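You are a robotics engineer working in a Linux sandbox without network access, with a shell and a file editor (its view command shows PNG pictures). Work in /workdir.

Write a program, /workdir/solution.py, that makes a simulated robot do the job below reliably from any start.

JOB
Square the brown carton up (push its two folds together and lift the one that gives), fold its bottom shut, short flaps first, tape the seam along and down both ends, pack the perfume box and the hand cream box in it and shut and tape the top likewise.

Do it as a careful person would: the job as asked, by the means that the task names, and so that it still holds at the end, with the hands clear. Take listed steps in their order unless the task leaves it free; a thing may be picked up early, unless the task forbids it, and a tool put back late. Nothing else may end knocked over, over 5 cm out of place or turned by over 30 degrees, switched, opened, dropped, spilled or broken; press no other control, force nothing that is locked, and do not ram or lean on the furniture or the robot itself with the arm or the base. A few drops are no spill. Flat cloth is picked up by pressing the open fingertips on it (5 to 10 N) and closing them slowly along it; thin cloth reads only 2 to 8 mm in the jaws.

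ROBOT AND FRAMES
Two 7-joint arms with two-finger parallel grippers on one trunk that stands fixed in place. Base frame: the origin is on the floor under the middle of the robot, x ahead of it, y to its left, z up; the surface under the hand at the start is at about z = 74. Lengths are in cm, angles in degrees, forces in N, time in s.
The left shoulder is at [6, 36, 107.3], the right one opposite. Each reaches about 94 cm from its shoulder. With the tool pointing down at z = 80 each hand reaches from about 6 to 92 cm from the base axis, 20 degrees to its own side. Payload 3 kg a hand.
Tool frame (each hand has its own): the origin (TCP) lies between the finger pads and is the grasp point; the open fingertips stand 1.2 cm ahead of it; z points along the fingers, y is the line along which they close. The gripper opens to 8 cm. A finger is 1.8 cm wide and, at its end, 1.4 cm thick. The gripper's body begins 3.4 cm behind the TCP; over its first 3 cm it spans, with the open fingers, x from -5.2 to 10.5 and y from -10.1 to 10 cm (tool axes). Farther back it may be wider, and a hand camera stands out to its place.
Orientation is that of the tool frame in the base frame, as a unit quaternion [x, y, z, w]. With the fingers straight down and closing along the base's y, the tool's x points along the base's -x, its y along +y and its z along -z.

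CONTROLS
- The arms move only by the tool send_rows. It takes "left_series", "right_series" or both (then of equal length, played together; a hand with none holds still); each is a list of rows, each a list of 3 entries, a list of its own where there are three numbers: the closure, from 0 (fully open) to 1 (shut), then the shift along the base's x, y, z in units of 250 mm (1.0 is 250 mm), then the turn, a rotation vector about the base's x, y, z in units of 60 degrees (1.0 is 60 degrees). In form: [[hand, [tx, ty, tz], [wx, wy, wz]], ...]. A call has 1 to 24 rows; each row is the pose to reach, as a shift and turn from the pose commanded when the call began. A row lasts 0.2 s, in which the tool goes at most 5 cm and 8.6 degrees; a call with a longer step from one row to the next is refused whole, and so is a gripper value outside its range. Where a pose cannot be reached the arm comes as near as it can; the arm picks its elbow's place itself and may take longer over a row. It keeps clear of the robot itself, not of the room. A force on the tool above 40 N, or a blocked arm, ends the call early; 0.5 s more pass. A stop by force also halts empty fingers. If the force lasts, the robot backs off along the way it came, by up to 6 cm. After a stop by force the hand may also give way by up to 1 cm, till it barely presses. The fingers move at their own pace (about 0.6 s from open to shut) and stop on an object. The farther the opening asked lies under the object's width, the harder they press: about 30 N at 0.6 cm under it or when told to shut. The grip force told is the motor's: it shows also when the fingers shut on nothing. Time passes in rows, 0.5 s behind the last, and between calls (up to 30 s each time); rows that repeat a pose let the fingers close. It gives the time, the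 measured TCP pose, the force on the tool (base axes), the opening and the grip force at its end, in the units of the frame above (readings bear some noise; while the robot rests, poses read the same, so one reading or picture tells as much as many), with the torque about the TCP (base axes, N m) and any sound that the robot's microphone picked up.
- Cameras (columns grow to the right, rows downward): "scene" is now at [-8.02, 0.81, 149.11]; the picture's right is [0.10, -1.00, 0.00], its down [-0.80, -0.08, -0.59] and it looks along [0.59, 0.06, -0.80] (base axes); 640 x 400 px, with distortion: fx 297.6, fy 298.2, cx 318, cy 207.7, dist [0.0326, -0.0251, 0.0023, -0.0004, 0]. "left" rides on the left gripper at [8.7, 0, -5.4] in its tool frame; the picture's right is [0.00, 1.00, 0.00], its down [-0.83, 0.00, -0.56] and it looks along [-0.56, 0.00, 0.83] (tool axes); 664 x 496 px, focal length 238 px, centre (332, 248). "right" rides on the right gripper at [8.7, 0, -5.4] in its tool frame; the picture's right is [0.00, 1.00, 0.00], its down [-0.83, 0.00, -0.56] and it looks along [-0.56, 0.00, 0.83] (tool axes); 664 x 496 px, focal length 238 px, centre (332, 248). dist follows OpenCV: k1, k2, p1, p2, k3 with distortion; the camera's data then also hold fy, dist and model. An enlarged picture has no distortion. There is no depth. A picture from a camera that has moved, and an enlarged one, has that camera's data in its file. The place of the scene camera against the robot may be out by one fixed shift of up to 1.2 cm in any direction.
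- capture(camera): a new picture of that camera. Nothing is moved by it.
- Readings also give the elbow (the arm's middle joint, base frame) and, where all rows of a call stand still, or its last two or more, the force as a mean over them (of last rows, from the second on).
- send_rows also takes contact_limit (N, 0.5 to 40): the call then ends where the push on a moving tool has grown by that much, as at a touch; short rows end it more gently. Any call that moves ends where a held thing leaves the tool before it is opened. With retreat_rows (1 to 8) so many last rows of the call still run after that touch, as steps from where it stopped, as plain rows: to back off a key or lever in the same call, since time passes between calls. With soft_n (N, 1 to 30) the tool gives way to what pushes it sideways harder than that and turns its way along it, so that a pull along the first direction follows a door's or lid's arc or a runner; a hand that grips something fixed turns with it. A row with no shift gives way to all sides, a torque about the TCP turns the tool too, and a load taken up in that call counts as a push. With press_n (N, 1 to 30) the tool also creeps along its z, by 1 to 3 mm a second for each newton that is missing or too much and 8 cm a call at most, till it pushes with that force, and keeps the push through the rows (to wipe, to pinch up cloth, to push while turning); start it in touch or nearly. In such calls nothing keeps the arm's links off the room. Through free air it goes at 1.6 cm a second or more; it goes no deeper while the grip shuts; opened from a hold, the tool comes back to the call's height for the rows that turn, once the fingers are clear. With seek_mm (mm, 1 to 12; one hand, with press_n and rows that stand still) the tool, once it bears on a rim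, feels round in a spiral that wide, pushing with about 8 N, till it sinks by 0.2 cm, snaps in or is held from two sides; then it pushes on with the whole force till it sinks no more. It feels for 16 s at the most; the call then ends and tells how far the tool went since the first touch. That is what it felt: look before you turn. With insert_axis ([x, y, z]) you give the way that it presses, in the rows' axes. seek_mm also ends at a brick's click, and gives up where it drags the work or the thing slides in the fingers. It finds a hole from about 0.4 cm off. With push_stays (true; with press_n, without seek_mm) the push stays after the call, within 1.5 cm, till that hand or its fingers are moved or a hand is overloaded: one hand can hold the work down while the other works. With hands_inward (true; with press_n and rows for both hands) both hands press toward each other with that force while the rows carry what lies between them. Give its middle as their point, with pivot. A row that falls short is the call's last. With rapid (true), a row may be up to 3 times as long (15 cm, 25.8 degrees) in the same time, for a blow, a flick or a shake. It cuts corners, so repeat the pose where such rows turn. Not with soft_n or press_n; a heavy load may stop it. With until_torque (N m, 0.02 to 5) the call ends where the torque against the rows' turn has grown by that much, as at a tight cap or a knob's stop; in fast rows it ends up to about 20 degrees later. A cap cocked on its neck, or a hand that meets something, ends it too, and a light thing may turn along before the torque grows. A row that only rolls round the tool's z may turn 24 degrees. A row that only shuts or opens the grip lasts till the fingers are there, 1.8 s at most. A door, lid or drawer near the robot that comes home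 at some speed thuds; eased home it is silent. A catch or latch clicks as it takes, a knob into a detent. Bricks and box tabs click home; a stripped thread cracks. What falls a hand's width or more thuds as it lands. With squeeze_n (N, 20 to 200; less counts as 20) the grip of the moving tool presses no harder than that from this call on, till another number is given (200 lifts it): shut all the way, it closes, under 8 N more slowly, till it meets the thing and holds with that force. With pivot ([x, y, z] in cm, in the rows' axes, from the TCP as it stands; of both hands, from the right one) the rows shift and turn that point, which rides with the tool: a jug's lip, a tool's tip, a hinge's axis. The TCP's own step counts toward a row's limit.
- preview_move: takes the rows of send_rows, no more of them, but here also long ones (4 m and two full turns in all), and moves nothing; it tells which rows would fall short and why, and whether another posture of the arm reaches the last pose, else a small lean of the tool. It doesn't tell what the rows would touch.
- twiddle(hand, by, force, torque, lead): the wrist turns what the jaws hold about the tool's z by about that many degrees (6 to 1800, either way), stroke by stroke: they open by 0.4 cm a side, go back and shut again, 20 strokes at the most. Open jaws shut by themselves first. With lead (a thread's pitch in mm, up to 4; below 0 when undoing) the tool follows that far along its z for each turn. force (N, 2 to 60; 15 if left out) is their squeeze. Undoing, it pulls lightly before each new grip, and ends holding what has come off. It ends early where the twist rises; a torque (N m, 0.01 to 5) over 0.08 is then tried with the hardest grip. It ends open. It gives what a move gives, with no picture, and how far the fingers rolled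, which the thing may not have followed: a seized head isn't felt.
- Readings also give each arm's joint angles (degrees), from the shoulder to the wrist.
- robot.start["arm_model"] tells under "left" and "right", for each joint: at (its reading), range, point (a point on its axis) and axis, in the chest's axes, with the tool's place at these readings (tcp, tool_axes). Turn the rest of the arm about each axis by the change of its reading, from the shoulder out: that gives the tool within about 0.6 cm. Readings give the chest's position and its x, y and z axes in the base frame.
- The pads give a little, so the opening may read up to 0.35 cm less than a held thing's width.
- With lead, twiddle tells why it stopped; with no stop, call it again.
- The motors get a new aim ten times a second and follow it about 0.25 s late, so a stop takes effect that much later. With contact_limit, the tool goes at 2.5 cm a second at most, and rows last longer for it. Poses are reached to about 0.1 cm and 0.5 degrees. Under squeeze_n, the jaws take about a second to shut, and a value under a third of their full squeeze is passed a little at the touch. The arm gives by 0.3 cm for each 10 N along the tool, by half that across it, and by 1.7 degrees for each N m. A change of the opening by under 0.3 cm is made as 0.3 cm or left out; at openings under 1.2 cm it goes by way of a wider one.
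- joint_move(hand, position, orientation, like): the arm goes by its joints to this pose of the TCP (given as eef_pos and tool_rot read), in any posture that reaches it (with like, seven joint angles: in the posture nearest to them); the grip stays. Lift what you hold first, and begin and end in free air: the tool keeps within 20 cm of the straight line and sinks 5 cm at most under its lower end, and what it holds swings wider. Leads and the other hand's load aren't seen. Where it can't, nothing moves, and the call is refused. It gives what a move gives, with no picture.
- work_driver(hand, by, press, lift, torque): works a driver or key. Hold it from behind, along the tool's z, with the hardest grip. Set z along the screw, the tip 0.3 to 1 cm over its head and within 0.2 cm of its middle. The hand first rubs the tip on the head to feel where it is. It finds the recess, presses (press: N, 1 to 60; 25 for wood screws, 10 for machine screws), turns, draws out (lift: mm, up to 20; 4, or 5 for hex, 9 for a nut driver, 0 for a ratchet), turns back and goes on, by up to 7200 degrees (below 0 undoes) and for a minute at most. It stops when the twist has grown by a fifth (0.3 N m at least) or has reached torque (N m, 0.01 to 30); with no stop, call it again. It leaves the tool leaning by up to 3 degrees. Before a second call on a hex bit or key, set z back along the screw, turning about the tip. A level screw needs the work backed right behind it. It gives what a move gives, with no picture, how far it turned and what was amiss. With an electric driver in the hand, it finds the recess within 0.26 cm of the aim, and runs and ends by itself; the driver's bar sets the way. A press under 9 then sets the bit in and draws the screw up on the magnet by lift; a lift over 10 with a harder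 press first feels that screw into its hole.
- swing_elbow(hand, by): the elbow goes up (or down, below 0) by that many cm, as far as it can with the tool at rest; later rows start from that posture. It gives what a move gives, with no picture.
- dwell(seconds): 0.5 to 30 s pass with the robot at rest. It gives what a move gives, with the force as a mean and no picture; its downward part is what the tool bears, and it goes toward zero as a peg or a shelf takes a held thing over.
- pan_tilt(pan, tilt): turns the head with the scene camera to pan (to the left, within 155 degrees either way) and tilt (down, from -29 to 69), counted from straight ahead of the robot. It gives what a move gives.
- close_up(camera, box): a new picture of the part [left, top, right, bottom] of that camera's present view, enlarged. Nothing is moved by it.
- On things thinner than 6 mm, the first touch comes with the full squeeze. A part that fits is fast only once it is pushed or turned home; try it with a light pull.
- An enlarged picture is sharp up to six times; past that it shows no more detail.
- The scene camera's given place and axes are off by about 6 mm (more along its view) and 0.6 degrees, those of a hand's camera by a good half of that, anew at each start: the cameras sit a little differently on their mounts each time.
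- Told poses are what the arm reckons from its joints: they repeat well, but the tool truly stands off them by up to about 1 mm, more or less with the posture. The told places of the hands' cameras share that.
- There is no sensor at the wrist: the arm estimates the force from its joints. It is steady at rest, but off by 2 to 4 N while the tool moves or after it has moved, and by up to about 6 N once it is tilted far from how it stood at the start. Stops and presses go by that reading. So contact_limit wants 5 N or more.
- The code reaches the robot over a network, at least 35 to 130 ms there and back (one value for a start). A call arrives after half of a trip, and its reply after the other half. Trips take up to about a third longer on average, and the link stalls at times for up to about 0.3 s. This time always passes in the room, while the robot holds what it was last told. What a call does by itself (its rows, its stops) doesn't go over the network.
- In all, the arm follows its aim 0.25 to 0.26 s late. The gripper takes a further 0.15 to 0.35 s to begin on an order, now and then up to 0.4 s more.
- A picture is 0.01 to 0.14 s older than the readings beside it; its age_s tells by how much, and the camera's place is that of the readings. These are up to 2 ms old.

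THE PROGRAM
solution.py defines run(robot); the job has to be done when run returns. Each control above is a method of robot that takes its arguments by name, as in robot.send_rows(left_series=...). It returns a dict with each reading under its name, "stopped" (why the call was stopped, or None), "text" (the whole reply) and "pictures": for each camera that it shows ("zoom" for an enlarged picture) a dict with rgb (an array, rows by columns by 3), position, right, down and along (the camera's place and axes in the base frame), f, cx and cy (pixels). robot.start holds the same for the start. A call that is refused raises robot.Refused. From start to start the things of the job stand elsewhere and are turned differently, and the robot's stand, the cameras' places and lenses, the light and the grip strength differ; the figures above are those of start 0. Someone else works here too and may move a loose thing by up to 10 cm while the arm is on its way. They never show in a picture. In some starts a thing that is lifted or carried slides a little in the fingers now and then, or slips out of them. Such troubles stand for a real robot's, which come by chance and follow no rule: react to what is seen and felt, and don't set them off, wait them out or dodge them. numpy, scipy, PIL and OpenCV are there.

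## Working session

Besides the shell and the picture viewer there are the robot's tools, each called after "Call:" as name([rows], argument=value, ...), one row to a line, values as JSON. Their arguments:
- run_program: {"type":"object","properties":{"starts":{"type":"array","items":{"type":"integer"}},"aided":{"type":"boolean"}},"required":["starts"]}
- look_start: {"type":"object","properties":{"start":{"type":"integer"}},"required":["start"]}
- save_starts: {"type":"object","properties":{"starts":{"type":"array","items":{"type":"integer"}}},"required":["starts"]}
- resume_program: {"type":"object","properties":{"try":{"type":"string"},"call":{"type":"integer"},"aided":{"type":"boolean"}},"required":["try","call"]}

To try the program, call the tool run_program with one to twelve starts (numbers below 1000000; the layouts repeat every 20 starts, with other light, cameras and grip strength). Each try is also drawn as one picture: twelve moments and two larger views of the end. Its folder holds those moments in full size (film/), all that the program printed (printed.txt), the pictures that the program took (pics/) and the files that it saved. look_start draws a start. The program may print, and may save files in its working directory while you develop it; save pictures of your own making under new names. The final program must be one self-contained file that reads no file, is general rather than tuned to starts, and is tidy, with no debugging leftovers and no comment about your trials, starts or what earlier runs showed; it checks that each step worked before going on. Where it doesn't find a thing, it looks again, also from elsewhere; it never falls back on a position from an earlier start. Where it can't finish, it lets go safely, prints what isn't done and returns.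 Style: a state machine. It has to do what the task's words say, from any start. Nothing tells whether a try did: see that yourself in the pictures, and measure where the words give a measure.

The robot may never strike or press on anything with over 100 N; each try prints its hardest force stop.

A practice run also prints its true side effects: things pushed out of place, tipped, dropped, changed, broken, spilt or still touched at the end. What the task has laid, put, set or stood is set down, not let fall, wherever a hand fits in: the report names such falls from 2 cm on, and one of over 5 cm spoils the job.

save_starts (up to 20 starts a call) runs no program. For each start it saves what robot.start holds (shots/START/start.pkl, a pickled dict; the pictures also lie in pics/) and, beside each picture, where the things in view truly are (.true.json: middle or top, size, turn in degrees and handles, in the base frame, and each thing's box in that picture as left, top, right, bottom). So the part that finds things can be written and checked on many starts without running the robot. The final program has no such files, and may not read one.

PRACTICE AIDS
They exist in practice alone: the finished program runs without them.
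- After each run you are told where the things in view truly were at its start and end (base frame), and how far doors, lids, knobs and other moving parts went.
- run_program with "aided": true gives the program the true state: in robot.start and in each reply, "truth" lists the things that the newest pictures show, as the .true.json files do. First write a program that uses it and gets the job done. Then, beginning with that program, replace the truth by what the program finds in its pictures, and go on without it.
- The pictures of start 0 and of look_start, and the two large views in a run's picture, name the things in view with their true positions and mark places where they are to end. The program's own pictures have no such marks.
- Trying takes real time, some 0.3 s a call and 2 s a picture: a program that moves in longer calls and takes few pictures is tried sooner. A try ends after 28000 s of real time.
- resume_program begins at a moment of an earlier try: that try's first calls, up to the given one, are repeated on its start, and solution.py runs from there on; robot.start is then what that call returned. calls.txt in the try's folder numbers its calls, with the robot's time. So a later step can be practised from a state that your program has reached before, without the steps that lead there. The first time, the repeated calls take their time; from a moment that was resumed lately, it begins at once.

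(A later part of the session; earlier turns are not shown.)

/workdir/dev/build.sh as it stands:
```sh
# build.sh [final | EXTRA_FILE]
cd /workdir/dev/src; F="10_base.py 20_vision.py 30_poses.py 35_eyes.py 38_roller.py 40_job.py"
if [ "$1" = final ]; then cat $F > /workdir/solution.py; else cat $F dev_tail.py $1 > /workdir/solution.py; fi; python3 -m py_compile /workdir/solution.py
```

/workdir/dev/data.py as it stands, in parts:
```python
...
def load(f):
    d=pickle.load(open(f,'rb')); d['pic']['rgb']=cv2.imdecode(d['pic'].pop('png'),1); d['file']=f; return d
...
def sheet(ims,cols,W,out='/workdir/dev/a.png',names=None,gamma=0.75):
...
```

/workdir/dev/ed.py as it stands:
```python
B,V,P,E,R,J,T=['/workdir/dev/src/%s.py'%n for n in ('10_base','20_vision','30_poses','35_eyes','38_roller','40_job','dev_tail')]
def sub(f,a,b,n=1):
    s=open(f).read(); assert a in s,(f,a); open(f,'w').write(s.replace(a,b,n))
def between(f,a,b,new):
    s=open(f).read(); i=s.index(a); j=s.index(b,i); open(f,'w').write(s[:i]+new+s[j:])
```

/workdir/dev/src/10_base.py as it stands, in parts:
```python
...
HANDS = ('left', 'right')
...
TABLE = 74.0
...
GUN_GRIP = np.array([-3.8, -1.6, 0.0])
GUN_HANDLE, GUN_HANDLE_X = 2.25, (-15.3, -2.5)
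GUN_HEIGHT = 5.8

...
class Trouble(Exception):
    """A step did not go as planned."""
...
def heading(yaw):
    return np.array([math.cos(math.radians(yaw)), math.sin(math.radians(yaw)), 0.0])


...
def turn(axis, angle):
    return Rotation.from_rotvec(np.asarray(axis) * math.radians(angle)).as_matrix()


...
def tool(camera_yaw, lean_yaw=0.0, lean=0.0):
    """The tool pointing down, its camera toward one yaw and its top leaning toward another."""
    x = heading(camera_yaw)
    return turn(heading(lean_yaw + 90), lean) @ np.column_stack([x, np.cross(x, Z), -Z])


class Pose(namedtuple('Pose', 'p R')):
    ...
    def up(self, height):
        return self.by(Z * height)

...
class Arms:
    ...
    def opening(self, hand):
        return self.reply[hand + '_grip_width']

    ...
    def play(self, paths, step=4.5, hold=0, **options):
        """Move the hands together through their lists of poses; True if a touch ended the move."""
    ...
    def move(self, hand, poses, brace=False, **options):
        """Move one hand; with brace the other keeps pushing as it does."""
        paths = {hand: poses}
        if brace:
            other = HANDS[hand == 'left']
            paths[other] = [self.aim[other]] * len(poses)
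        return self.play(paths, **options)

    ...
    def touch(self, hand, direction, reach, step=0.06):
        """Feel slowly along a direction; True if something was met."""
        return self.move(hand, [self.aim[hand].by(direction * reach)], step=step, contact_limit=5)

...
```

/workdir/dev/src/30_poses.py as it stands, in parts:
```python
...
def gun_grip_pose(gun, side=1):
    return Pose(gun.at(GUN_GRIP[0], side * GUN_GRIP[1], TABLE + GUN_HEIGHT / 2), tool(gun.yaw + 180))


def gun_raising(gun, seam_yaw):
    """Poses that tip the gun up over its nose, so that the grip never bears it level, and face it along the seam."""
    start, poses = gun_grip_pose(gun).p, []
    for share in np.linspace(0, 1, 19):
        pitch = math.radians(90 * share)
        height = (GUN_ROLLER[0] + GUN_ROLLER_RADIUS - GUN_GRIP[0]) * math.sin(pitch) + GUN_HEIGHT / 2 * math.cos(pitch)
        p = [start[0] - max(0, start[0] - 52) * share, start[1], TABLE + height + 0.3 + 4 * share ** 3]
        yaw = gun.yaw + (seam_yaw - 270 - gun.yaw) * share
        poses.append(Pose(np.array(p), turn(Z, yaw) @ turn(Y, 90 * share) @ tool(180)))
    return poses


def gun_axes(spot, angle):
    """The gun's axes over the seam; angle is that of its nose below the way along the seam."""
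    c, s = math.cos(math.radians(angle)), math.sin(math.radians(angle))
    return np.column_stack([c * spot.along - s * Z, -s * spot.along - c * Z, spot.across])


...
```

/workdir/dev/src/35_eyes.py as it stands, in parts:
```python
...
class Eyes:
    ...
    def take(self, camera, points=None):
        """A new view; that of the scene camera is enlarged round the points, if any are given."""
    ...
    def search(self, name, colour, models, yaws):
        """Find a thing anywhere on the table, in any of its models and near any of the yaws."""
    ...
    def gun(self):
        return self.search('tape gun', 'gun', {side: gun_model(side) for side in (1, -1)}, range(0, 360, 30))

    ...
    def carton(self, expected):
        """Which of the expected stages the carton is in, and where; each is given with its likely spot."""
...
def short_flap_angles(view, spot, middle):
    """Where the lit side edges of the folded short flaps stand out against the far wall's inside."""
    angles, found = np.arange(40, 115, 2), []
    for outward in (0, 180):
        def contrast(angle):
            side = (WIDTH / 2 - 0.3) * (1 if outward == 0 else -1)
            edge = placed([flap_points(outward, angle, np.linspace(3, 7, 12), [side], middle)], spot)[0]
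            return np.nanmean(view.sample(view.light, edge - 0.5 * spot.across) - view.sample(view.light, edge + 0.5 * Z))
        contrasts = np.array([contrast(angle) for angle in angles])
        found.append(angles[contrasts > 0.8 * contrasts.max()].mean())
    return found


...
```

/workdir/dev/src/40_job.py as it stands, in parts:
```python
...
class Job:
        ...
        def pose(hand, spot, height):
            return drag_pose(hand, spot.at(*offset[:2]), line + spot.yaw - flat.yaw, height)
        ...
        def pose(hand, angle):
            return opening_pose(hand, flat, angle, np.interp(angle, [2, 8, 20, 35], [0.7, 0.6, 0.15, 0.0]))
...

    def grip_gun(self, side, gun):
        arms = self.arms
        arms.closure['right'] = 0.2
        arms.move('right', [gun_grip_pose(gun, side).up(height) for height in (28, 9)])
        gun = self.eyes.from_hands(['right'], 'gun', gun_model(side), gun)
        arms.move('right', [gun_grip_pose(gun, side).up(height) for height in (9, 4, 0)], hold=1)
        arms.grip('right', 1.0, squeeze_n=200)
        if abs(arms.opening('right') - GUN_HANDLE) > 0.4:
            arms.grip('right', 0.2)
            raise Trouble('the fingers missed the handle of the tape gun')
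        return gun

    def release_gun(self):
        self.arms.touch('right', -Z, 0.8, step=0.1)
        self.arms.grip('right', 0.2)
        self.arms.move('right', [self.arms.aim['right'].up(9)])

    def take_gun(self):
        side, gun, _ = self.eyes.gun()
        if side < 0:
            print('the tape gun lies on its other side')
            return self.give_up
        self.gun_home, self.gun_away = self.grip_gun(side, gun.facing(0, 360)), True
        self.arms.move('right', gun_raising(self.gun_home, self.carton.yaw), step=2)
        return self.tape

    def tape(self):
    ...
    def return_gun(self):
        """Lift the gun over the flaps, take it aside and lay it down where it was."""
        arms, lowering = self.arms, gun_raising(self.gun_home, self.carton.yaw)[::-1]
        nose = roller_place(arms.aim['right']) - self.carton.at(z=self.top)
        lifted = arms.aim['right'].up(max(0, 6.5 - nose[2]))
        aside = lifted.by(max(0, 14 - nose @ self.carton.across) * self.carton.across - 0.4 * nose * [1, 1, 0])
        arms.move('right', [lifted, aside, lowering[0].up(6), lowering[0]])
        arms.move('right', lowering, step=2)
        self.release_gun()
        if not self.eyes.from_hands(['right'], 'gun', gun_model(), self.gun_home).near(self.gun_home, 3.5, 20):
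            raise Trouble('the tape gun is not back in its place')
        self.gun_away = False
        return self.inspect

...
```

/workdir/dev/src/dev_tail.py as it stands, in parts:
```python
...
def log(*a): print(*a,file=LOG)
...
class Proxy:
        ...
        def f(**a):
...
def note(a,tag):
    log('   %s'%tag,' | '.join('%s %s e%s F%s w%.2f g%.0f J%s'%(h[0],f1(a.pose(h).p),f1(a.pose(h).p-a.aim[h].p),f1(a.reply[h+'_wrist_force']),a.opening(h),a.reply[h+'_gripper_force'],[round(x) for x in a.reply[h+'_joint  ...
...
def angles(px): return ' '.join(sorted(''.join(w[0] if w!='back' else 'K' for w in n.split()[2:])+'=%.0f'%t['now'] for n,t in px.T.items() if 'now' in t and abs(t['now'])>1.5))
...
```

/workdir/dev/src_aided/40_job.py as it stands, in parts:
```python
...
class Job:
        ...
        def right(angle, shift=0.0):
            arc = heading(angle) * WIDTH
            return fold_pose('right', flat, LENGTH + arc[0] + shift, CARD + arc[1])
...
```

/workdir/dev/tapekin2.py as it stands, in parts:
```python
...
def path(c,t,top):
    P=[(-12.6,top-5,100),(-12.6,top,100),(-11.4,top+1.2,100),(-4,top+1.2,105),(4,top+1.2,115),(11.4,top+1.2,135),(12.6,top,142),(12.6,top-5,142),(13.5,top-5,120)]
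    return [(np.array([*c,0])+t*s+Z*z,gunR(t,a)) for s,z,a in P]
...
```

```bash
cd /workdir
python3 - <<'EOF'
exec(open('/workdir/dev/ed.py').read())
between(P,'def gun_raising(','def gun_axes(','''def gun_raising(gun):
    """Poses that tip the gun up over its nose, so that the grip never bears it level, and turn the hand to the right."""
    start, poses = gun_grip_pose(gun).p, []
    for share in np.linspace(0, 1, 21):
        rise, run, _ = heading(90 - 80 * share)
        height = (GUN_NOSE - GUN_GRIP[0]) * rise + GUN_HEIGHT / 2 * run + 0.3 + 3 * share ** 3
        yaw = np.interp(share, [0, 0.7], [gun.yaw, -90])
        poses.append(Pose(np.append(start[:2], TABLE + height), turn(Z, yaw) @ turn(Y, 80 * share) @ tool(180)))
    return poses


''')
sub(B,"GUN_HEIGHT = 5.8","GUN_NOSE, GUN_HEIGHT = 15.35, 5.8")
sub(J,"""        self.arms.move('right', gun_raising(self.gun_home, self.carton.yaw), step=2)
        return self.tape
""","""        self.arms.move('right', gun_raising(self.gun_home), step=2)
        if not self.on_handle():
            raise Trouble('the tape gun has turned in the fingers')
        return self.tape
""")
sub(J,"""    def grip_gun(self, side, gun):""","""    def on_handle(self):
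        return abs(self.arms.opening('right') - GUN_HANDLE) < 0.3

    def grip_gun(self, side, gun):""")
sub(J,"if abs(arms.opening('right') - GUN_HANDLE) > 0.4:","if not self.on_handle():")
sub(J,"gun_raising(self.gun_home, self.carton.yaw)[::-1]","gun_raising(self.gun_home)[::-1]")
sub(J,"""        arms.move('right', [lifted, aside, lowering[0].up(6), lowering[0]])
        arms.move('right', lowering, step=2)
""","""        arms.move('right', [lifted, aside, lowering[0].up(6), lowering[0].up(3)])
        arms.move('right', [pose.up(1.5) for pose in lowering], step=2, contact_limit=15)
""")
sub(J,"self.arms.touch('right', -Z, 0.8, step=0.1)","self.arms.touch('right', -Z, 2.5, step=0.15)")
sub(E,"""        contrasts = np.array([contrast(angle) for angle in angles])
        found.append(angles[contrasts > 0.8 * contrasts.max()].mean())""","""        contrasts = np.nan_to_num([contrast(angle) for angle in angles])
        found.append(angles[contrasts >= contrasts.max() - 0.2 * abs(contrasts.max())].mean())""")
EOF
cat > dev/sum.sh <<'EOF'
#!/bin/bash
# sum.sh RUN : one short block per start
for d in /workdir/runs/$1_start*; do
python3 - $d <<'PY'
import sys,re,os
d=sys.argv[1]; L=open(d+'/log.txt').read().split('\n')
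st=[l.split()[3] for l in L if l.startswith('STATE')]
ab=''.join({'place_flat':'p','square':'Q','stand_up':'U','fold_short_flaps':'s','fold_long_flaps':'l','take_gun':'g','tape':'T','return_gun':'r','turn_onto_end':'e','turn_onto_bottom':'b','open_top':'o','pack':'P','recover':'!','fetch_gun':'F','give_up':'X','report':'.','check_tape':'c','flip_gun':'V'}.get(s,'') for s in st)
g=[re.search(r' g(\d+)',l).group(1) for l in L if l.startswith('    roll')]
errs=[tuple(map(float,m.groups())) for l in L if l.startswith('    carton') for m in [re.search(r'err\(al (\S+) ac (\S+) yaw (\S+)\)',l)] if m]
print(os.path.basename(d),ab,'grip',g[:1],'shares',' '.join(l.split()[1] for l in L if l.startswith('    share')),'maxerr',[max(abs(e[i]) for e in errs) for i in range(3)] if errs else '', 'elbow',max(int(l.split()[-2]) for l in L if l.startswith('STATE')))
for l in L:
    if ('stopped' in l or 'thud' in l) and l.startswith('   #') or 'Traceback' in l: print('    ',l[:170])
PY
done
EOF
bash dev/build.sh
```

```text
(no output)
```

Call:
run_program(starts=[0,2,3,4,5,6], aided=true)

```text
start 0: the program ran to its end; ended at 743 s after 316 calls; force stops 2, the hardest at 42 N; side effects: none; picture: runs/070_start0/film.png
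truly, at the start (base frame, cm): perfume box middle [50.8, 27.9, 76.4], turned -174.0 degrees; brown carton inside top [42.2, -17.1, 81.8], turned -63.0 degrees; hand cream box middle [52.7, 16.1, 76.2], turned -169.0 degrees; wooden tray middle [51.7, 22.0, 74.6], turned -81.0 degrees; brown carton back top flap middle [60.4, -24.7, 75.1], turned to 0.0 degrees (shut 90.0, open 0.0); brown carton back wall middle [52.7, -28.6, 75.1], turned to 178.0 degrees (shut 90.0, open 0.0); brown carton back bottom flap middle [45.0, -32.5, 75.1], turned to 0.0 degrees (shut 90.0, open 0.0); brown carton front top flap middle [53.7, -11.3, 74.2], turned to 0.0 degrees (shut 90.0, open 0.0); brown carton left top flap middle [51.8, -8.4, 74.8], turned to 0.0 degrees (shut 90.0, open 0.0); brown carton left wall middle [44.4, -12.1, 74.8], turned to 2.0 degrees (shut 90.0, open 0.0); carton leaflet middle [90.8, -22.5, 87.3], turned -82.0 degrees; brown carton front bottom flap middle [38.2, -19.1, 74.2], turned to 0.0 degrees (shut 90.0, open 0.0); red tape gun middle [52.4, -55.4, 76.9], turned 18.0 degrees; brown carton left bottom flap middle [37.0, -15.8, 74.8], turned to 0.0 degrees (shut 90.0, open 0.0)
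truly, at the end (base frame, cm): brown carton middle [49.3, -6.4, 79.0], turned 26.0 degrees; perfume box middle [52.4, -13.1, 76.3], turned 116.0 degrees; hand cream box middle [52.7, -13.1, 79.9], turned 116.0 degrees; red tape gun middle [53.3, -55.1, 76.9], turned 17.0 degrees; wooden tray middle [51.7, 22.0, 74.6], turned -81.0 degrees; brown carton left top flap middle [46.1, -16.4, 83.1], turned to 95.3 degrees (shut 90.0, open 0.0); brown carton back top flap middle [54.6, -16.6, 83.8], turned to 90.5 degrees (shut 90.0, open 0.0); brown carton left wall middle [42.7, -18.1, 79.0], turned to 88.8 degrees (shut 90.0, open 0.0); brown carton back wall middle [56.3, -20.1, 79.0], turned to 91.2 degrees (shut 90.0, open 0.0); brown carton front top flap middle [51.0, -9.8, 83.8], turned to 90.5 degrees (shut 90.0, open 0.0)
truly, parts that move: brown carton back top flap turns from 90 (shut) to 0 (open) degrees: 0 at the start, -94.8 to 90.5 on the way, 90.5 at the end; brown carton back wall turns from 90 (shut) to 0 (open) degrees: 178 at the start, 45.7 to 178 on the way, 91.2 at the end; brown carton back bottom flap turns from 90 (shut) to 0 (open) degrees: 0 at the start, 0 to 90.6 on the way, 90.1 at the end; brown carton front top flap turns from 90 (shut) to 0 (open) degrees: 0 at the start, -93.8 to 90.6 on the way, 90.5 at the end; brown carton left top flap turns from 90 (shut) to 0 (open) degrees: 0 at the start, 0 to 158.6 on the way, 95.3 at the end; brown carton left wall turns from 90 (shut) to 0 (open) degrees: 2 at the start, 2 to 134.3 on the way, 88.8 at the end; brown carton front bottom flap turns from 90 (shut) to 0 (open) degrees: 0 at the start, 0 to 90.5 on the way, 90.1 at the end; brown carton left bottom flap turns from 90 (shut) to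 0 (open) degrees: 0 at the start, 0 to 154.4 on the way, 89.8 at the end
place_flat: the left hand did not reach its pose
place_flat: stopped in row 3 (right hand): the force on the tool passed its limit at 42 N (the readings are from after the stop); the commanded pose is now the measured one
place_flat: stopped in row 3 (right hand): the force on the tool passed its limit at 40 N (the readings are from after the stop); the commanded pose is now the measured one
place_flat: the left hand did not reach its pose
The carton is packed and taped.

start 2: the program ran to its end; ended at 668 s after 265 calls; force stops 0; side effects: none; picture: runs/070_start2/film.png
truly, at the start (base frame, cm): brown carton middle [63.2, -15.5, 74.2], turned -79.0 degrees; perfume box middle [76.9, 11.3, 76.4], turned 52.0 degrees; brown carton inside top [59.0, -16.3, 81.8], turned -79.0 degrees; hand cream box middle [67.2, 18.3, 76.2], turned 56.0 degrees; brown carton back bottom flap middle [57.6, -31.8, 75.1], turned to 0.0 degrees (shut 90.0, open 0.0); wooden tray middle [72.1, 14.8, 74.6], turned 144.0 degrees; brown carton back wall middle [66.1, -30.2, 75.1], turned to 178.0 degrees (shut 90.0, open 0.0); brown carton front bottom flap middle [54.7, -17.1, 74.2], turned to 0.0 degrees (shut 90.0, open 0.0); brown carton left bottom flap middle [54.4, -13.6, 74.8], turned to 0.0 degrees (shut 90.0, open 0.0); brown carton back top flap middle [74.6, -28.5, 75.1], turned to 0.0 degrees (shut 90.0, open 0.0); brown carton left wall middle [62.5, -12.0, 74.8], turned to 2.0 degrees (shut 90.0, open 0.0); red tape gun middle [61.9, -55.1, 76.9], turned 17.0 degrees; brown carton front top flap middle [71.6, -13.8, 74.2], turned to 0.0 degrees (shut 90.0, open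 0.0); brown carton left top flap middle [70.6, -10.4, 74.8], turned to 0.0 degrees (shut 90.0, open 0.0)
truly, at the end (base frame, cm): brown carton middle [50.4, -7.0, 79.0], turned 26.0 degrees; perfume box middle [53.6, -14.5, 76.3], turned -64.0 degrees; hand cream box middle [53.7, -14.4, 79.9], turned -64.0 degrees; brown carton left top flap middle [47.0, -17.4, 83.1], turned to 95.3 degrees (shut 90.0, open 0.0); brown carton back top flap middle [55.0, -17.6, 83.8], turned to 90.5 degrees (shut 90.0, open 0.0); brown carton left wall middle [43.5, -18.9, 79.0], turned to 92.0 degrees (shut 90.0, open 0.0); brown carton back wall middle [56.7, -21.0, 79.0], turned to 88.0 degrees (shut 90.0, open 0.0); red tape gun middle [62.7, -55.0, 76.9], turned 17.0 degrees; brown carton front top flap middle [52.1, -10.4, 83.8], turned to 90.4 degrees (shut 90.0, open 0.0); brown carton left bottom flap middle [47.0, -17.4, 74.5], turned to 89.7 degrees (shut 90.0, open 0.0)
truly, parts that move: brown carton back bottom flap turns from 90 (shut) to 0 (open) degrees: 0 at the start, 0 to 90.4 on the way, 90 at the end; brown carton back wall turns from 90 (shut) to 0 (open) degrees: 178 at the start, 45 to 178 on the way, 88 at the end; brown carton front bottom flap turns from 90 (shut) to 0 (open) degrees: 0 at the start, 0 to 90.5 on the way, 90 at the end; brown carton left bottom flap turns from 90 (shut) to 0 (open) degrees: 0 at the start, 0 to 153.1 on the way, 89.7 at the end; brown carton back top flap turns from 90 (shut) to 0 (open) degrees: 0 at the start, -94 to 90.5 on the way, 90.5 at the end; brown carton left wall turns from 90 (shut) to 0 (open) degrees: 2 at the start, 2 to 135 on the way, 92 at the end; brown carton front top flap turns from 90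 (shut) to 0 (open) degrees: 0 at the start, -93.6 to 90.4 on the way, 90.4 at the end; brown carton left top flap turns from 90 (shut) to 0 (open) degrees: 0 at the start, 0 to 158.8 on the way, 95.3 at the end
The carton is packed and taped.

start 3: the program ran to its end; ended at 642 s after 260 calls; force stops 0; side effects: none; picture: runs/070_start3/film.png
truly, at the start (base frame, cm): brown carton middle [45.5, -8.5, 74.2], turned -90.0 degrees; perfume box middle [49.5, 28.8, 76.4], turned -154.0 degrees; brown carton inside top [41.2, -8.5, 81.8], turned -90.0 degrees; hand cream box middle [55.3, 18.2, 76.2], turned -149.0 degrees; brown carton back top flap middle [54.1, -23.5, 75.1], turned to 0.0 degrees (shut 90.0, open 0.0); wooden tray middle [52.4, 23.5, 74.6], turned -61.0 degrees; brown carton back wall middle [45.5, -23.5, 75.1], turned to 178.0 degrees (shut 90.0, open 0.0); brown carton front top flap middle [54.1, -8.5, 74.2], turned to 0.0 degrees (shut 90.0, open 0.0); brown carton left top flap middle [53.7, -5.0, 74.8], turned to 0.0 degrees (shut 90.0, open 0.0); brown carton left wall middle [45.5, -5.0, 74.8], turned to 2.0 degrees (shut 90.0, open 0.0); carton leaflet middle [85.5, -16.0, 87.3], turned -90.0 degrees; brown carton back bottom flap middle [36.8, -23.5, 75.1], turned to 0.0 degrees (shut 90.0, open 0.0); brown carton front bottom flap middle [36.8, -8.5, 74.2], turned to 0.0 degrees (shut 90.0, open 0.0); brown carton left bottom flap middle [37.2, -5.0, 74.8], turned to 0.0 degrees (shut 90.0, open 0.0); red tape gun middle [47.6, -47.0, 76.9], turned 0.0 degrees
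truly, at the end (base frame, cm): brown carton middle [49.4, -3.3, 79.0], turned 26.0 degrees; perfume box middle [52.6, -9.8, 76.3], turned 116.0 degrees; hand cream box middle [52.5, -9.6, 79.9], turned 116.0 degrees; red tape gun middle [48.4, -46.2, 76.9], turned 1.0 degrees; wooden tray middle [52.4, 23.5, 74.6], turned -62.0 degrees; brown carton left top flap middle [46.1, -13.5, 83.2], turned to 93.0 degrees (shut 90.0, open 0.0); brown carton back top flap middle [54.4, -13.8, 83.8], turned to 90.5 degrees (shut 90.0, open 0.0); brown carton left wall middle [42.7, -15.1, 79.0], turned to 90.0 degrees (shut 90.0, open 0.0); brown carton front top flap middle [51.1, -6.8, 83.8], turned to 90.5 degrees (shut 90.0, open 0.0); brown carton back wall middle [56.1, -17.2, 79.0], turned to 90.0 degrees (shut 90.0, open 0.0)
truly, parts that move: brown carton back top flap turns from 90 (shut) to 0 (open) degrees: 0 at the start, -93.9 to 90.5 on the way, 90.5 at the end; brown carton back wall turns from 90 (shut) to 0 (open) degrees: 178 at the start, 46.2 to 178 on the way, 90 at the end; brown carton front top flap turns from 90 (shut) to 0 (open) degrees: 0 at the start, -94.5 to 90.5 on the way, 90.5 at the end; brown carton left top flap turns from 90 (shut) to 0 (open) degrees: 0 at the start, 0 to 155 on the way, 93 at the end; brown carton left wall turns from 90 (shut) to 0 (open) degrees: 2 at the start, 2 to 133.8 on the way, 90 at the end; brown carton back bottom flap turns from 90 (shut) to 0 (open) degrees: 0 at the start, 0 to 90.5 on the way, 90.2 at the end; brown carton front bottom flap turns from 90 (shut) to 0 (open) degrees: 0 at the start, 0 to 90.6 on the way, 90.2 at the end; brown carton left bottom flap turns from 90 (shut) to 0 (open)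 degrees: 0 at the start, 0 to 155.7 on the way, 90.4 at the end
The carton is packed and taped.

start 4: the program ran to its end; ended at 800 s after 334 calls; force stops 0; side effects: none; picture: runs/070_start4/film.png
truly, at the start (base frame, cm): brown carton middle [58.4, -10.5, 74.2], turned 43.0 degrees; perfume box middle [55.7, 18.7, 76.4], turned -45.0 degrees; brown carton inside top [61.3, -13.6, 81.8], turned 43.0 degrees; hand cream box middle [63.8, 27.5, 76.2], turned -40.0 degrees; brown carton left bottom flap middle [61.4, -18.9, 74.8], turned to 0.0 degrees (shut 90.0, open 0.0); brown carton left wall middle [55.8, -12.9, 74.8], turned to 2.0 degrees (shut 90.0, open 0.0); brown carton front bottom flap middle [64.3, -16.8, 74.2], turned to 0.0 degrees (shut 90.0, open 0.0); wooden tray middle [59.8, 23.1, 74.6], turned 47.0 degrees; red tape gun middle [60.7, -45.3, 76.9], turned -4.0 degrees; brown carton left top flap middle [50.2, -6.8, 74.8], turned to 0.0 degrees (shut 90.0, open 0.0); brown carton front top flap middle [52.5, -4.2, 74.2], turned to 0.0 degrees (shut 90.0, open 0.0); brown carton back top flap middle [63.5, 6.0, 75.1], turned to 0.0 degrees (shut 90.0, open 0.0); brown carton back bottom flap middle [75.3, -6.7, 75.1], turned to 0.0 degrees (shut 90.0, open 0.0); brown carton back wall middle [69.4, -0.3, 75.1], turned to 178.0 degrees (shut 90.0, open 0.0)
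truly, at the end (base frame, cm): brown carton middle [49.7, -6.1, 79.0], turned 26.0 degrees; perfume box middle [52.7, -12.8, 76.3], turned 116.0 degrees; hand cream box middle [52.7, -12.7, 79.9], turned 116.0 degrees; brown carton left top flap middle [46.3, -16.3, 83.1], turned to 94.8 degrees (shut 90.0, open 0.0); wooden tray middle [59.8, 23.1, 74.6], turned 47.0 degrees; brown carton back top flap middle [54.5, -16.6, 83.8], turned to 90.5 degrees (shut 90.0, open 0.0); red tape gun middle [62.5, -45.7, 76.9], turned -4.0 degrees; brown carton left wall middle [42.8, -18.0, 79.0], turned to 90.5 degrees (shut 90.0, open 0.0); brown carton back wall middle [56.2, -20.1, 79.0], turned to 89.5 degrees (shut 90.0, open 0.0); brown carton front top flap middle [51.3, -9.6, 83.8], turned to 90.4 degrees (shut 90.0, open 0.0)
truly, parts that move: brown carton left bottom flap turns from 90 (shut) to 0 (open) degrees: 0 at the start, 0 to 155.1 on the way, 90.1 at the end; brown carton left wall turns from 90 (shut) to 0 (open) degrees: 2 at the start, 2 to 135 on the way, 90.5 at the end; brown carton front bottom flap turns from 90 (shut) to 0 (open) degrees: 0 at the start, 0 to 90.5 on the way, 90.1 at the end; brown carton left top flap turns from 90 (shut) to 0 (open) degrees: 0 at the start, 0 to 158.2 on the way, 94.8 at the end; brown carton front top flap turns from 90 (shut) to 0 (open) degrees: 0 at the start, -94.4 to 90.5 on the way, 90.4 at the end; brown carton back top flap turns from 90 (shut) to 0 (open) degrees: 0 at the start, -93.6 to 90.5 on the way, 90.5 at the end; brown carton back bottom flap turns from 90 (shut) to 0 (open) degrees: 0 at the start, 0 to 90.5 on the way, 90.1 at the end; brown carton back wall turns from 90 (shut) to 0 (open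) degrees: 178 at the start, 45 to 178 on the way, 89.5 at the end
the tape on the bottom has gaps
The carton is packed and taped.

start 5: the program ran to its end; ended at 425 s after 188 calls; force stops 0; side effects: none; picture: runs/070_start5/film.png
truly, at the start (base frame, cm): brown carton middle [53.6, -10.5, 74.2], turned -55.0 degrees; perfume box middle [47.8, 19.4, 76.4], turned -108.0 degrees; brown carton inside top [50.1, -13.0, 81.8], turned -55.0 degrees; hand cream box middle [59.4, 16.3, 76.2], turned -103.0 degrees; wooden tray middle [53.6, 17.8, 74.6], turned -15.0 degrees; brown carton back bottom flap middle [55.1, -27.8, 75.1], turned to 0.0 degrees (shut 90.0, open 0.0); brown carton back wall middle [62.2, -22.8, 75.1], turned to 178.0 degrees (shut 90.0, open 0.0); brown carton front bottom flap middle [46.5, -15.5, 74.2], turned to 0.0 degrees (shut 90.0, open 0.0); brown carton left bottom flap middle [44.8, -12.4, 74.8], turned to 0.0 degrees (shut 90.0, open 0.0); brown carton left wall middle [51.6, -7.7, 74.8], turned to 2.0 degrees (shut 90.0, open 0.0); red tape gun middle [49.8, -49.7, 76.9], turned -18.0 degrees; brown carton back top flap middle [69.3, -17.9, 75.1], turned to 0.0 degrees (shut 90.0, open 0.0); brown carton front top flap middle [60.7, -5.6, 74.2], turned to 0.0 degrees (shut 90.0, open 0.0); brown carton left top flap middle [58.3, -2.9, 74.8], turned to 0.0 degrees (shut 90.0, open 0.0)
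truly, at the end (base frame, cm): brown carton middle [52.8, -2.5, 85.4], turned 92.0 degrees; perfume box middle [47.8, 19.4, 76.4], turned -108.0 degrees; hand cream box middle [59.4, 16.3, 76.2], turned -103.0 degrees; red tape gun middle [57.1, -46.2, 78.9], turned -145.0 degrees; brown carton back top flap middle [44.6, -18.1, 85.3], turned to 1.0 degrees (shut 90.0, open 0.0); brown carton right top flap middle [44.8, -10.0, 96.5], turned to 0.0 degrees (shut 90.0, open 0.0); brown carton back wall middle [53.3, -17.9, 85.3], turned to 87.9 degrees (shut 90.0, open 0.0); brown carton front top flap middle [44.2, -2.7, 85.4], turned to -0.8 degrees (shut 90.0, open 0.0); brown carton right wall middle [53.0, -9.8, 96.5], turned to 92.1 degrees (shut 90.0, open 0.0); wooden tray middle [53.6, 17.8, 74.6], turned -15.0 degrees; brown carton front bottom flap middle [57.7, -6.2, 85.5], turned to 90.4 degrees (shut 90.0, open 0.0)
truly, parts that move: brown carton back bottom flap turns from 90 (shut) to 0 (open) degrees: 0 at the start, 0 to 90.4 on the way, 90.4 at the end; brown carton back wall turns from 90 (shut) to 0 (open) degrees: 178 at the start, 45.2 to 178 on the way, 87.9 at the end; brown carton front bottom flap turns from 90 (shut) to 0 (open) degrees: 0 at the start, 0 to 90.5 on the way, 90.4 at the end; brown carton left bottom flap turns from 90 (shut) to 0 (open) degrees: 0 at the start, 0 to 154.7 on the way, 91.6 at the end; brown carton left wall turns from 90 (shut) to 0 (open) degrees: 2 at the start, 2 to 134.8 on the way, 92.1 at the end; brown carton back top flap turns from 90 (shut) to 0 (open) degrees: 0 at the start, 0 to 2.5 on the way, 1 at the end; brown carton front top flap turns from 90 (shut) to 0 (open) degrees: 0 at the start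, -1.2 to 0.4 on the way, -0.8 at the end; brown carton left top flap turns from 90 (shut) to 0 (open) degrees: 0 at the start, 0 to 0.1 on the way, 0.1 at the end
return_gun: stopped in row 13 (right hand): the held thing left the tool; the commanded pose is now the measured one
the tape on the bottom has gaps
tape: stopped in row 3 (right hand): the held thing left the tool; the commanded pose is now the measured one
fetch_gun: the tape gun is nowhere to be seen
fetch_gun: the gun is not where it should be
Not done: pack the perfume box, pack the hand cream box, shut its top, tape its top, put the tape gun back

start 6: the program ran to its end; ended at 647 s after 274 calls; force stops 1, the hardest at 40 N; side effects: none; picture: runs/070_start6/film.png
truly, at the start (base frame, cm): brown carton middle [46.7, -8.9, 74.2], turned -107.0 degrees; perfume box middle [54.6, 26.5, 76.4], turned 114.0 degrees; brown carton inside top [42.6, -7.6, 81.8], turned -107.0 degrees; hand cream box middle [43.8, 21.3, 76.2], turned 119.0 degrees; brown carton back top flap middle [50.5, -25.7, 75.1], turned to 0.0 degrees (shut 90.0, open 0.0); brown carton back wall middle [42.3, -23.2, 75.1], turned to 178.0 degrees (shut 90.0, open 0.0); brown carton front top flap middle [54.9, -11.4, 74.2], turned to 0.0 degrees (shut 90.0, open 0.0); brown carton left top flap middle [55.6, -7.9, 74.8], turned to 0.0 degrees (shut 90.0, open 0.0); wooden tray middle [49.2, 23.9, 74.6], turned -154.0 degrees; brown carton left wall middle [47.7, -5.5, 74.8], turned to 2.0 degrees (shut 90.0, open 0.0); brown carton back bottom flap middle [34.0, -20.6, 75.1], turned to 0.0 degrees (shut 90.0, open 0.0); brown carton front bottom flap middle [38.4, -6.3, 74.2], turned to 0.0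 degrees (shut 90.0, open 0.0); brown carton left bottom flap middle [39.8, -3.1, 74.8], turned to 0.0 degrees (shut 90.0, open 0.0); red tape gun middle [50.8, -50.8, 76.9], turned -3.0 degrees; carton leaflet middle [90.5, -25.0, 87.3], turned -84.0 degrees
truly, at the end (base frame, cm): brown carton middle [50.5, -5.4, 86.4], turned -155.0 degrees; perfume box middle [54.6, 26.5, 76.4], turned 114.0 degrees; brown carton inside top [53.7, -12.3, 90.6], turned -155.0 degrees; hand cream box middle [43.8, 21.3, 76.2], turned 119.0 degrees; brown carton right bottom flap middle [47.0, -15.5, 90.5], turned to 94.2 degrees (shut 90.0, open 0.0); brown carton right wall middle [43.6, -17.1, 86.4], turned to 89.5 degrees (shut 90.0, open 0.0); brown carton back bottom flap middle [55.3, -15.9, 91.2], turned to 90.6 degrees (shut 90.0, open 0.0); wooden tray middle [49.2, 23.9, 74.6], turned -154.0 degrees; red tape gun middle [53.0, -52.2, 76.9], turned -3.0 degrees; brown carton back wall middle [56.9, -19.3, 86.4], turned to 90.5 degrees (shut 90.0, open 0.0); brown carton front bottom flap middle [52.1, -8.8, 91.2], turned to 90.5 degrees (shut 90.0, open 0.0); brown carton right top flap middle [43.6, -17.1, 78.2], turned to 0.0 degrees (shut 90.0, open 0.0); brown carton back top flap middle [56.9, -19.2, 77.8], turned to 1.3 degrees (shut 90.0, open 0.0); brown carton left bottom flap middle [60.4, -9.2, 90.6], turned to 93.5 degrees (shut 90.0, open 0.0)
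truly, parts that move: brown carton back top flap turns from 90 (shut) to 0 (open) degrees: 0 at the start, 0 to 2.9 on the way, 1.3 at the end; brown carton back wall turns from 90 (shut) to 0 (open) degrees: 178 at the start, 45 to 178 on the way, 90.5 at the end; brown carton front top flap turns from 90 (shut) to 0 (open) degrees: 0 at the start, -1.9 to 0.8 on the way, -0.5 at the end; brown carton left top flap turns from 90 (shut) to 0 (open) degrees: 0 at the start, 0 to 0 on the way, 0 at the end; brown carton left wall turns from 90 (shut) to 0 (open) degrees: 2 at the start, 2 to 135 on the way, 89.5 at the end; brown carton back bottom flap turns from 90 (shut) to 0 (open) degrees: 0 at the start, 0 to 90.6 on the way, 90.6 at the end; brown carton front bottom flap turns from 90 (shut) to 0 (open) degrees: 0 at the start, 0 to 90.6 on the way, 90.5 at the end; brown carton left bottom flap turns from 90 (shut) to 0 (open) degrees: 0 at the start, 0 to 155.1 on the way, 93.5 at the end
place_flat: stopped in row 3 (right hand): the force on the tool passed its limit at 40 N (the readings are from after the stop); the commanded pose is now the measured one
tape: stopped in row 8 (right hand): the held thing left the tool; the commanded pose is now the measured one
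the tape on the bottom has gaps
the tape on the bottom has gaps
the tape on the bottom has gaps
Not done: tape its bottom, pack the perfume box, pack the hand cream box, shut its top, tape its top
```

```bash
cd /workdir; bash dev/sum.sh 070
```

```text
070_start0 p!p!p!p!ppQUslgTrceboPPslgTrc. grip ['30'] shares 1.00 1.00 1.00 1.00 1.00 1.00 maxerr [0.36, 0.25, 2.1] elbow 46
        #30 send_rows [] stopped in row 3 (right hand): the force on the tool passed its limit at 42 N (the readings are from after the stop); the commanded pose is now the me
        #43 send_rows [] stopped in row 3 (right hand): the force on the tool passed its limit at 40 N (the readings are from after the stop); the commanded pose is now the me
070_start2 ppQUslgTrceboPPslgTrc. grip ['43'] shares 1.00 1.00 1.00 1.00 1.00 1.00 maxerr [0.65, 0.24, 3.6] elbow 46
070_start3 ppQUslgTrceboPPslgTrc. grip ['45'] shares 1.00 1.00 1.00 1.00 1.00 1.00 maxerr [0.75, 0.58, 3.2] elbow 50
070_start4 ppppQUslgTrcgTrceboPPslgTrc. grip ['22'] shares 1.00 1.00 0.29 1.00 1.00 1.00 1.00 1.00 1.00 maxerr [0.86, 0.42, 2.5] elbow 47
070_start5 ppQUslgTr!FFcecgT!F!F!FX. grip ['32'] shares 1.00 1.00 1.00 0.24 0.00 1.00 maxerr [0.58, 0.54, 1.5] elbow 44
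        #108 send_rows [] stopped in row 13 (right hand): the held thing left the tool; the commanded pose is now the measured one
        #158 send_rows [] stopped in row 3 (right hand): the held thing left the tool; the commanded pose is now the measured one
070_start6 p!ppQUslgT!FFgTrcgTrcgTrcgX. grip ['20'] shares 1.00 1.00 0.29 1.00 1.00 0.38 1.00 1.00 0.33 maxerr [0.7, 0.66, 1.2] elbow 42
        #18 send_rows [] stopped in row 3 (right hand): the force on the tool passed its limit at 40 N (the readings are from after the stop); the commanded pose is now the me
        #91 send_rows ['heard: thud'] stopped in row 8 (right hand): the held thing left the tool; the commanded pose is now the measured one
```

```bash
cd /workdir
grep -v "^left\|^right\|^time" runs/070_start0/log.txt | head -34 | cut -c1-330; echo; grep -v "^left\|^right\|^time" runs/070_start6/log.txt | head -12 | cut -c1-330
```

```text
STATE #0 t=0 survey elbows 0 0
    box [51.7 28.2 7.0] err(al 0.96 ac 0.16 yaw 1.0) (0.3s)
    box [53.6 16.1 11.2] err(al 0.88 ac -0.18 yaw 0.2) (0.3s)
    gun 1 [53.3 -56.1 18.0] err(al 0.68 ac -0.96 yaw 0.0) (2.4s)
    calibrate True [-0.8 0.1 0.0] (0.0s)
    survey edge 30.2 leaflet [83.5 -23.8 7.6] goods ['[50.7 27.5 6.5]', '[52.5 15.7 10.8]'] gun [52.7 -55.6 18.5] flat [49.4 -22.3 -62.5] shift [-0.8 0.1 0.0] err(al 0.39 ac -0.20 yaw 0.5) (4.5s)
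STATE #13 t=5 place_flat elbows 35 -35
    from_hands carton [49.1 -21.9 296.8] guess [49.4 -22.3 297.5] err(al -0.08 ac -0.30 yaw -0.2) (0.3s)
   TROUBLE l [41.8 -14.8 79.5] e[0.0 0.0 0.0] F[-1.0 -0.2 0.0] w0.00 g23 J[32,39,23,110,-25,36,4] | r [49.8 -33.0 77.0] e[0.0 0.0 0.0] F[0.8 -1.2 0.8] w0.00 g23 J[10,22,-5,147,9,12,-117]
STATE #17 t=18 recover elbows 21 -34
STATE #21 t=26 inspect elbows 35 -38
    carton ('flat', 2, 0) [49.3 -22.3 297.0] planned [49.1 -21.9 296.8] err(al 0.36 ac -0.25 yaw 0.0) Kw=178 (0.1s)
STATE #25 t=29 place_flat elbows 35 -35
    from_hands carton [49.2 -21.9 296.8] guess [49.3 -22.3 296.8] err(al -0.06 ac -0.25 yaw -0.2) (0.2s)
   #30 send_rows [] stopped in row 3 (right hand): the force on the tool passed its limit at 42 N (the readings are from after the stop); the commanded pose is now the measured one
   TROUBLE l [41.7 -14.6 76.5] e[0.0 0.0 0.0] F[-1.0 1.6 3.1] w0.00 g23 J[34,43,21,109,-26,33,5] | r [49.6 -33.1 76.4] e[0.0 0.0 0.0] F[-2.4 -0.7 6.5] w0.98 g0 J[12,23,-6,147,13,11,-120]
STATE #30 t=37 recover elbows 21 -34
STATE #34 t=47 inspect elbows 35 -39
    carton ('flat', 2, 0) [49.3 -22.3 297.0] planned [49.2 -21.9 296.8] err(al 0.31 ac -0.22 yaw 0.0) Kw=178 (0.2s)
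STATE #38 t=50 place_flat elbows 35 -35
    from_hands carton [49.2 -21.9 297.0] guess [49.3 -22.3 296.8] err(al -0.06 ac -0.25 yaw 0.0) (0.3s)
   #43 send_rows [] stopped in row 3 (right hand): the force on the tool passed its limit at 40 N (the readings are from after the stop); the commanded pose is now the measured one
   TROUBLE l [41.7 -14.6 77.4] e[0.0 0.0 0.0] F[-0.9 -0.7 -1.3] w0.00 g23 J[33,42,22,109,-26,34,5] | r [49.7 -33.1 76.3] e[0.0 0.0 0.0] F[0.3 -2.1 1.5] w0.00 g0 J[12,23,-6,146,12,11,-118]
STATE #43 t=58 recover elbows 21 -34
STATE #47 t=67 inspect elbows 35 -39
    carton ('flat', 2, 0) [49.3 -22.3 297.0] planned [49.2 -21.9 297.0] err(al 0.36 ac -0.25 yaw 0.0) Kw=178 (0.1s)
STATE #51 t=70 place_flat elbows 35 -35
    from_hands carton [49.2 -21.9 296.8] guess [49.3 -22.3 297.0] err(al -0.06 ac -0.25 yaw -0.2) (0.2s)
   TROUBLE l [41.7 -14.8 79.6] e[0.0 0.0 0.0] F[-0.9 1.2 0.1] w0.00 g23 J[32,39,23,110,-25,36,5] | r [49.6 -33.1 77.0] e[0.0 0.0 0.0] F[-2.4 0.9 2.5] w0.00 g0 J[13,22,-7,147,12,11,-119]
STATE #55 t=77 recover elbows 21 -34
STATE #59 t=85 inspect elbows 35 -39
    carton ('flat', 2, 0) [49.3 -22.3 297.0] planned [49.2 -21.9 296.8] err(al 0.31 ac -0.22 yaw 0.0) Kw=178 (0.1s)
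STATE #63 t=88 place_flat elbows 35 -35
    from_hands carton [49.2 -21.9 296.8] guess [49.3 -22.3 296.8] err(al -0.06 ac -0.25 yaw -0.2) (0.2s)

STATE #0 t=0 survey elbows 0 0
    box [54.4 26.1 114.2] err(al -0.25 ac 0.32 yaw 0.2) (0.3s)
    box [43.6 20.8 119.2] err(al -0.38 ac 0.39 yaw 0.2) (0.3s)
    gun 1 [51.6 -51.8 -3.5] err(al 0.87 ac -0.94 yaw -0.5) (1.8s)
    calibrate True [-0.4 0.0 0.0] (0.0s)
    survey edge 29.1 leaflet [82.5 -26.8 6.0] goods ['[54.5 26.2 114.0]', '[43.5 21.0 118.2]'] gun [51.3 -51.6 -3.8] flat [44.3 -16.7 253.5] shift [-0.4 0.0 0.0] err(al 0.62 ac -0.05 yaw 0.5) (3.7s)
STATE #13 t=4 place_flat elbows 35 -36
    from_hands carton [44.6 -15.8 253.8] guess [44.3 -16.7 253.5] err(al -0.25 ac 0.02 yaw 0.8) (0.3s)
   #18 send_rows [] stopped in row 3 (right hand): the force on the tool passed its limit at 40 N (the readings are from after the stop); the commanded pose is now the measured one
   TROUBLE l [40.9 -6.5 76.3] e[0.0 0.0 0.0] F[-0.8 0.1 0.6] w0.00 g16 J[33,34,16,124,-22,24,-27] | r [39.7 -26.4 76.5] e[0.0 0.0 0.0] F[-0.7 1.5 0.3] w0.29 g0 J[18,16,-1,162,2,2,-72]
STATE #18 t=15 recover elbows 24 -34
STATE #22 t=23 inspect elbows 35 -40
```

```bash
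cd /workdir; sed -n 14,46p runs/070_start0/calls.txt | tr '\n' ';'; ls runs/070_start0/film; ls runs/070_start6/*check_tape* runs/070_start4/*check_tape*; cat dev/data.py
```

```text
14 16.1 s send_rows;15 16.2 s capture;16 16.4 s capture;17 17.6 s send_rows;18 19.1 s send_rows;19 21.3 s send_rows;20 23.3 s joint_move;21 26.5 s joint_move;22 27.5 s send_rows;23 28.4 s joint_move;24 29.2 s joint_move;25 29.3 s close_up;26 34.6 s send_rows;27 34.8 s capture;28 35.0 s capture;29 36.2 s send_rows;30 37.3 s send_rows;31 38.8 s send_rows;32 41.8 s send_rows;33 43.6 s joint_move;34 46.7 s joint_move;35 48.5 s send_rows;36 49.4 s joint_move;37 50.2 s joint_move;38 50.4 s close_up;39 55.7 s send_rows;40 55.8 s capture;41 56.0 s capture;42 57.2 s send_rows;43 58.4 s send_rows;44 59.9 s send_rows;45 62.2 s send_rows;46 64.0 s joint_move;00_0s.png
01_21s.png
02_62s.png
03_86s.png
04_117s.png
05_177s.png
06_223s.png
07_323s.png
08_401s.png
09_498s.png
10_695s.png
11_743s.png
runs/070_start4/139_check_tape_right.pkl
runs/070_start4/189_check_tape_right.pkl
runs/070_start4/332_check_tape_right.pkl
runs/070_start6/164_check_tape_right.pkl
runs/070_start6/216_check_tape_right.pkl
runs/070_start6/268_check_tape_right.pkl
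import pickle,glob,cv2,numpy as np,os
def load(f):
    d=pickle.load(open(f,'rb')); d['pic']['rgb']=cv2.imdecode(d['pic'].pop('png'),1); d['file']=f; return d
def files(pat,runs='05[4-9]*|0[6-9]*|1*'):
    return sorted(f for r in runs.split('|') for f in glob.glob('/workdir/runs/%s/*%s.pkl'%(r,pat)))
def short(f): return f.split('/')[-2].replace('_start','s')+'/'+os.path.basename(f)[:2]
def sheet(ims,cols,W,out='/workdir/dev/a.png',names=None,gamma=0.75):
    o=[]
    for k,im in enumerate(ims):
        if im.ndim==2: im=np.dstack([im]*3)
        im=cv2.resize(im,(W,int(im.shape[0]*W/im.shape[1])),interpolation=cv2.INTER_AREA)
        im=((im/255.)**gamma*255).astype('uint8')
        if names: cv2.putText(im,names[k],(2,11),0,.4,(255,255,0),1)
        o.append(im)
    H=max(i.shape[0] for i in o); M=np.zeros((H*((len(o)+cols-1)//cols),W*cols,3),'uint8')
    for k,i in enumerate(o): M[k//cols*H:k//cols*H+i.shape[0],k%cols*W:k%cols*W+W]=i
    cv2.imwrite(out,M[...,::-1])
```

```bash
cd /workdir; cat > /tmp/x1.py <<'EOF'
STOP=True
RESUME='/workdir/runs/070_start0/S13_place_flat.st'
def prepare(job,state):
    a=job.arms; px=a.robot; a.closure=dict.fromkeys(HANDS,1.0)
    def probe():
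        note(a,'start'); log(a.reply['left_elbow'],a.reply['right_elbow'])
        rows={h+'_series':[[1.0,[0,0,-k/25],[0,0,0]] for k in (3.5,7.1)] for h in HANDS}
        log(px.preview_move(**rows)['text'][:900])
        for k in range(7):
            try: a.play({h:[a.aim[h].up(-1)] for h in HANDS})
            except Trouble as t: log(t)
            note(a,str(k)); log([l for l in a.reply['text'].split('\n') if ':' not in l[:26]])
        job.eyes.take('scene'); px.pan_tilt(pan=150,tilt=-20)
    return probe
EOF
bash dev/build.sh /tmp/x1.py
python3 - <<'EOF'
import sys; sys.path.insert(0,'/workdir/dev')
from data import *
fs=sorted(glob.glob('/workdir/runs/070_start[46]/*check_tape_right.pkl'))
sheet([load(f)['pic']['rgb'][100:400,150:520] for f in fs],3,400,names=[f[-32:-20] for f in fs])
EOF
```

```text
(no output)
```

Call:
resume_program(try="070_start0", call=16, aided=true)

```text
start 0: the program ran to its end; ended at 26 s after 10 calls; force stops 0; side effects: none; picture: runs/071_start0/film.png
truly, at the start (base frame, cm): perfume box middle [50.8, 27.9, 76.4], turned -174.0 degrees; brown carton inside top [42.2, -17.1, 81.8], turned -63.0 degrees; hand cream box middle [52.7, 16.1, 76.2], turned -169.0 degrees; wooden tray middle [51.7, 22.0, 74.6], turned -81.0 degrees; brown carton back top flap middle [60.4, -24.7, 75.1], turned to 0.0 degrees (shut 90.0, open 0.0); brown carton back wall middle [52.7, -28.6, 75.1], turned to 178.0 degrees (shut 90.0, open 0.0); brown carton back bottom flap middle [45.0, -32.5, 75.1], turned to 0.0 degrees (shut 90.0, open 0.0); brown carton front top flap middle [53.7, -11.3, 74.2], turned to 0.0 degrees (shut 90.0, open 0.0); brown carton left top flap middle [51.8, -8.4, 74.8], turned to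 0.0 degrees (shut 90.0, open 0.0); brown carton left wall middle [44.4, -12.1, 74.8], turned to 2.0 degrees (shut 90.0, open 0.0); carton leaflet middle [90.8, -22.5, 87.3], turned -82.0 degrees; brown carton front bottom flap middle [38.2, -19.1, 74.2], turned to 0.0 degrees (shut 90.0, open 0.0); red tape gun middle [52.4, -55.4, 76.9], turned 18.0 degrees; brown carton left bottom flap middle [37.0, -15.8, 74.8], turned to 0.0 degrees (shut 90.0, open 0.0)
truly, at the end (base frame, cm): perfume box middle [50.8, 27.9, 76.4], turned -174.0 degrees; hand cream box middle [52.7, 16.1, 76.2], turned -169.0 degrees; brown carton right bottom flap middle [46.9, -35.4, 74.4], turned to -0.0 degrees (shut 90.0, open 0.0); brown carton left wall middle [44.4, -12.1, 74.8], turned to 2.0 degrees (shut 90.0, open 0.0); brown carton back bottom flap middle [45.0, -32.5, 75.1], turned to 0.0 degrees (shut 90.0, open 0.0); brown carton left bottom flap middle [37.0, -15.8, 74.8], turned to 0.0 degrees (shut 90.0, open 0.0); brown carton back wall middle [52.7, -28.6, 75.1], turned to 178.0 degrees (shut 90.0, open 0.0); brown carton front bottom flap middle [38.2, -19.1, 74.2], turned to 0.0 degrees (shut 90.0, open 0.0); brown carton left top flap middle [51.8, -8.4, 74.8], turned to 0.0 degrees (shut 90.0, open 0.0); brown carton front top flap middle [53.7, -11.3, 74.2], turned to 0.0 degrees (shut 90.0, open 0.0); brown carton back top flap middle [60.4, -24.7, 75.1], turned to 0.0 degrees (shut 90.0, open 0.0); red tape gun middle [52.4, -55.4, 76.9], turned 18.0 degrees; wooden tray middle [51.7, 22.0, 74.6], turned -81.0 degrees; carton leaflet middle [90.8, -22.5, 87.3], turned -82.0 degrees
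truly, parts that move: brown carton back top flap turns from 90 (shut) to 0 (open) degrees: 0 at the start, 0 to 0 on the way, 0 at the end; brown carton back wall turns from 90 (shut) to 0 (open) degrees: 178 at the start, 178 to 178 on the way, 178 at the end; brown carton back bottom flap turns from 90 (shut) to 0 (open) degrees: 0 at the start, 0 to 0 on the way, 0 at the end; brown carton front top flap turns from 90 (shut) to 0 (open) degrees: 0 at the start, 0 to 0 on the way, 0 at the end; brown carton left top flap turns from 90 (shut) to 0 (open) degrees: 0 at the start, 0 to 0 on the way, 0 at the end; brown carton left wall turns from 90 (shut) to 0 (open) degrees: 2 at the start, 2 to 2 on the way, 2 at the end; brown carton front bottom flap turns from 90 (shut) to 0 (open) degrees: 0 at the start, 0 to 0 on the way, 0 at the end; brown carton left bottom flap turns from 90 (shut) to 0 (open) degrees: 0 at the start, 0 to 0 on the way, 0 at the end
```

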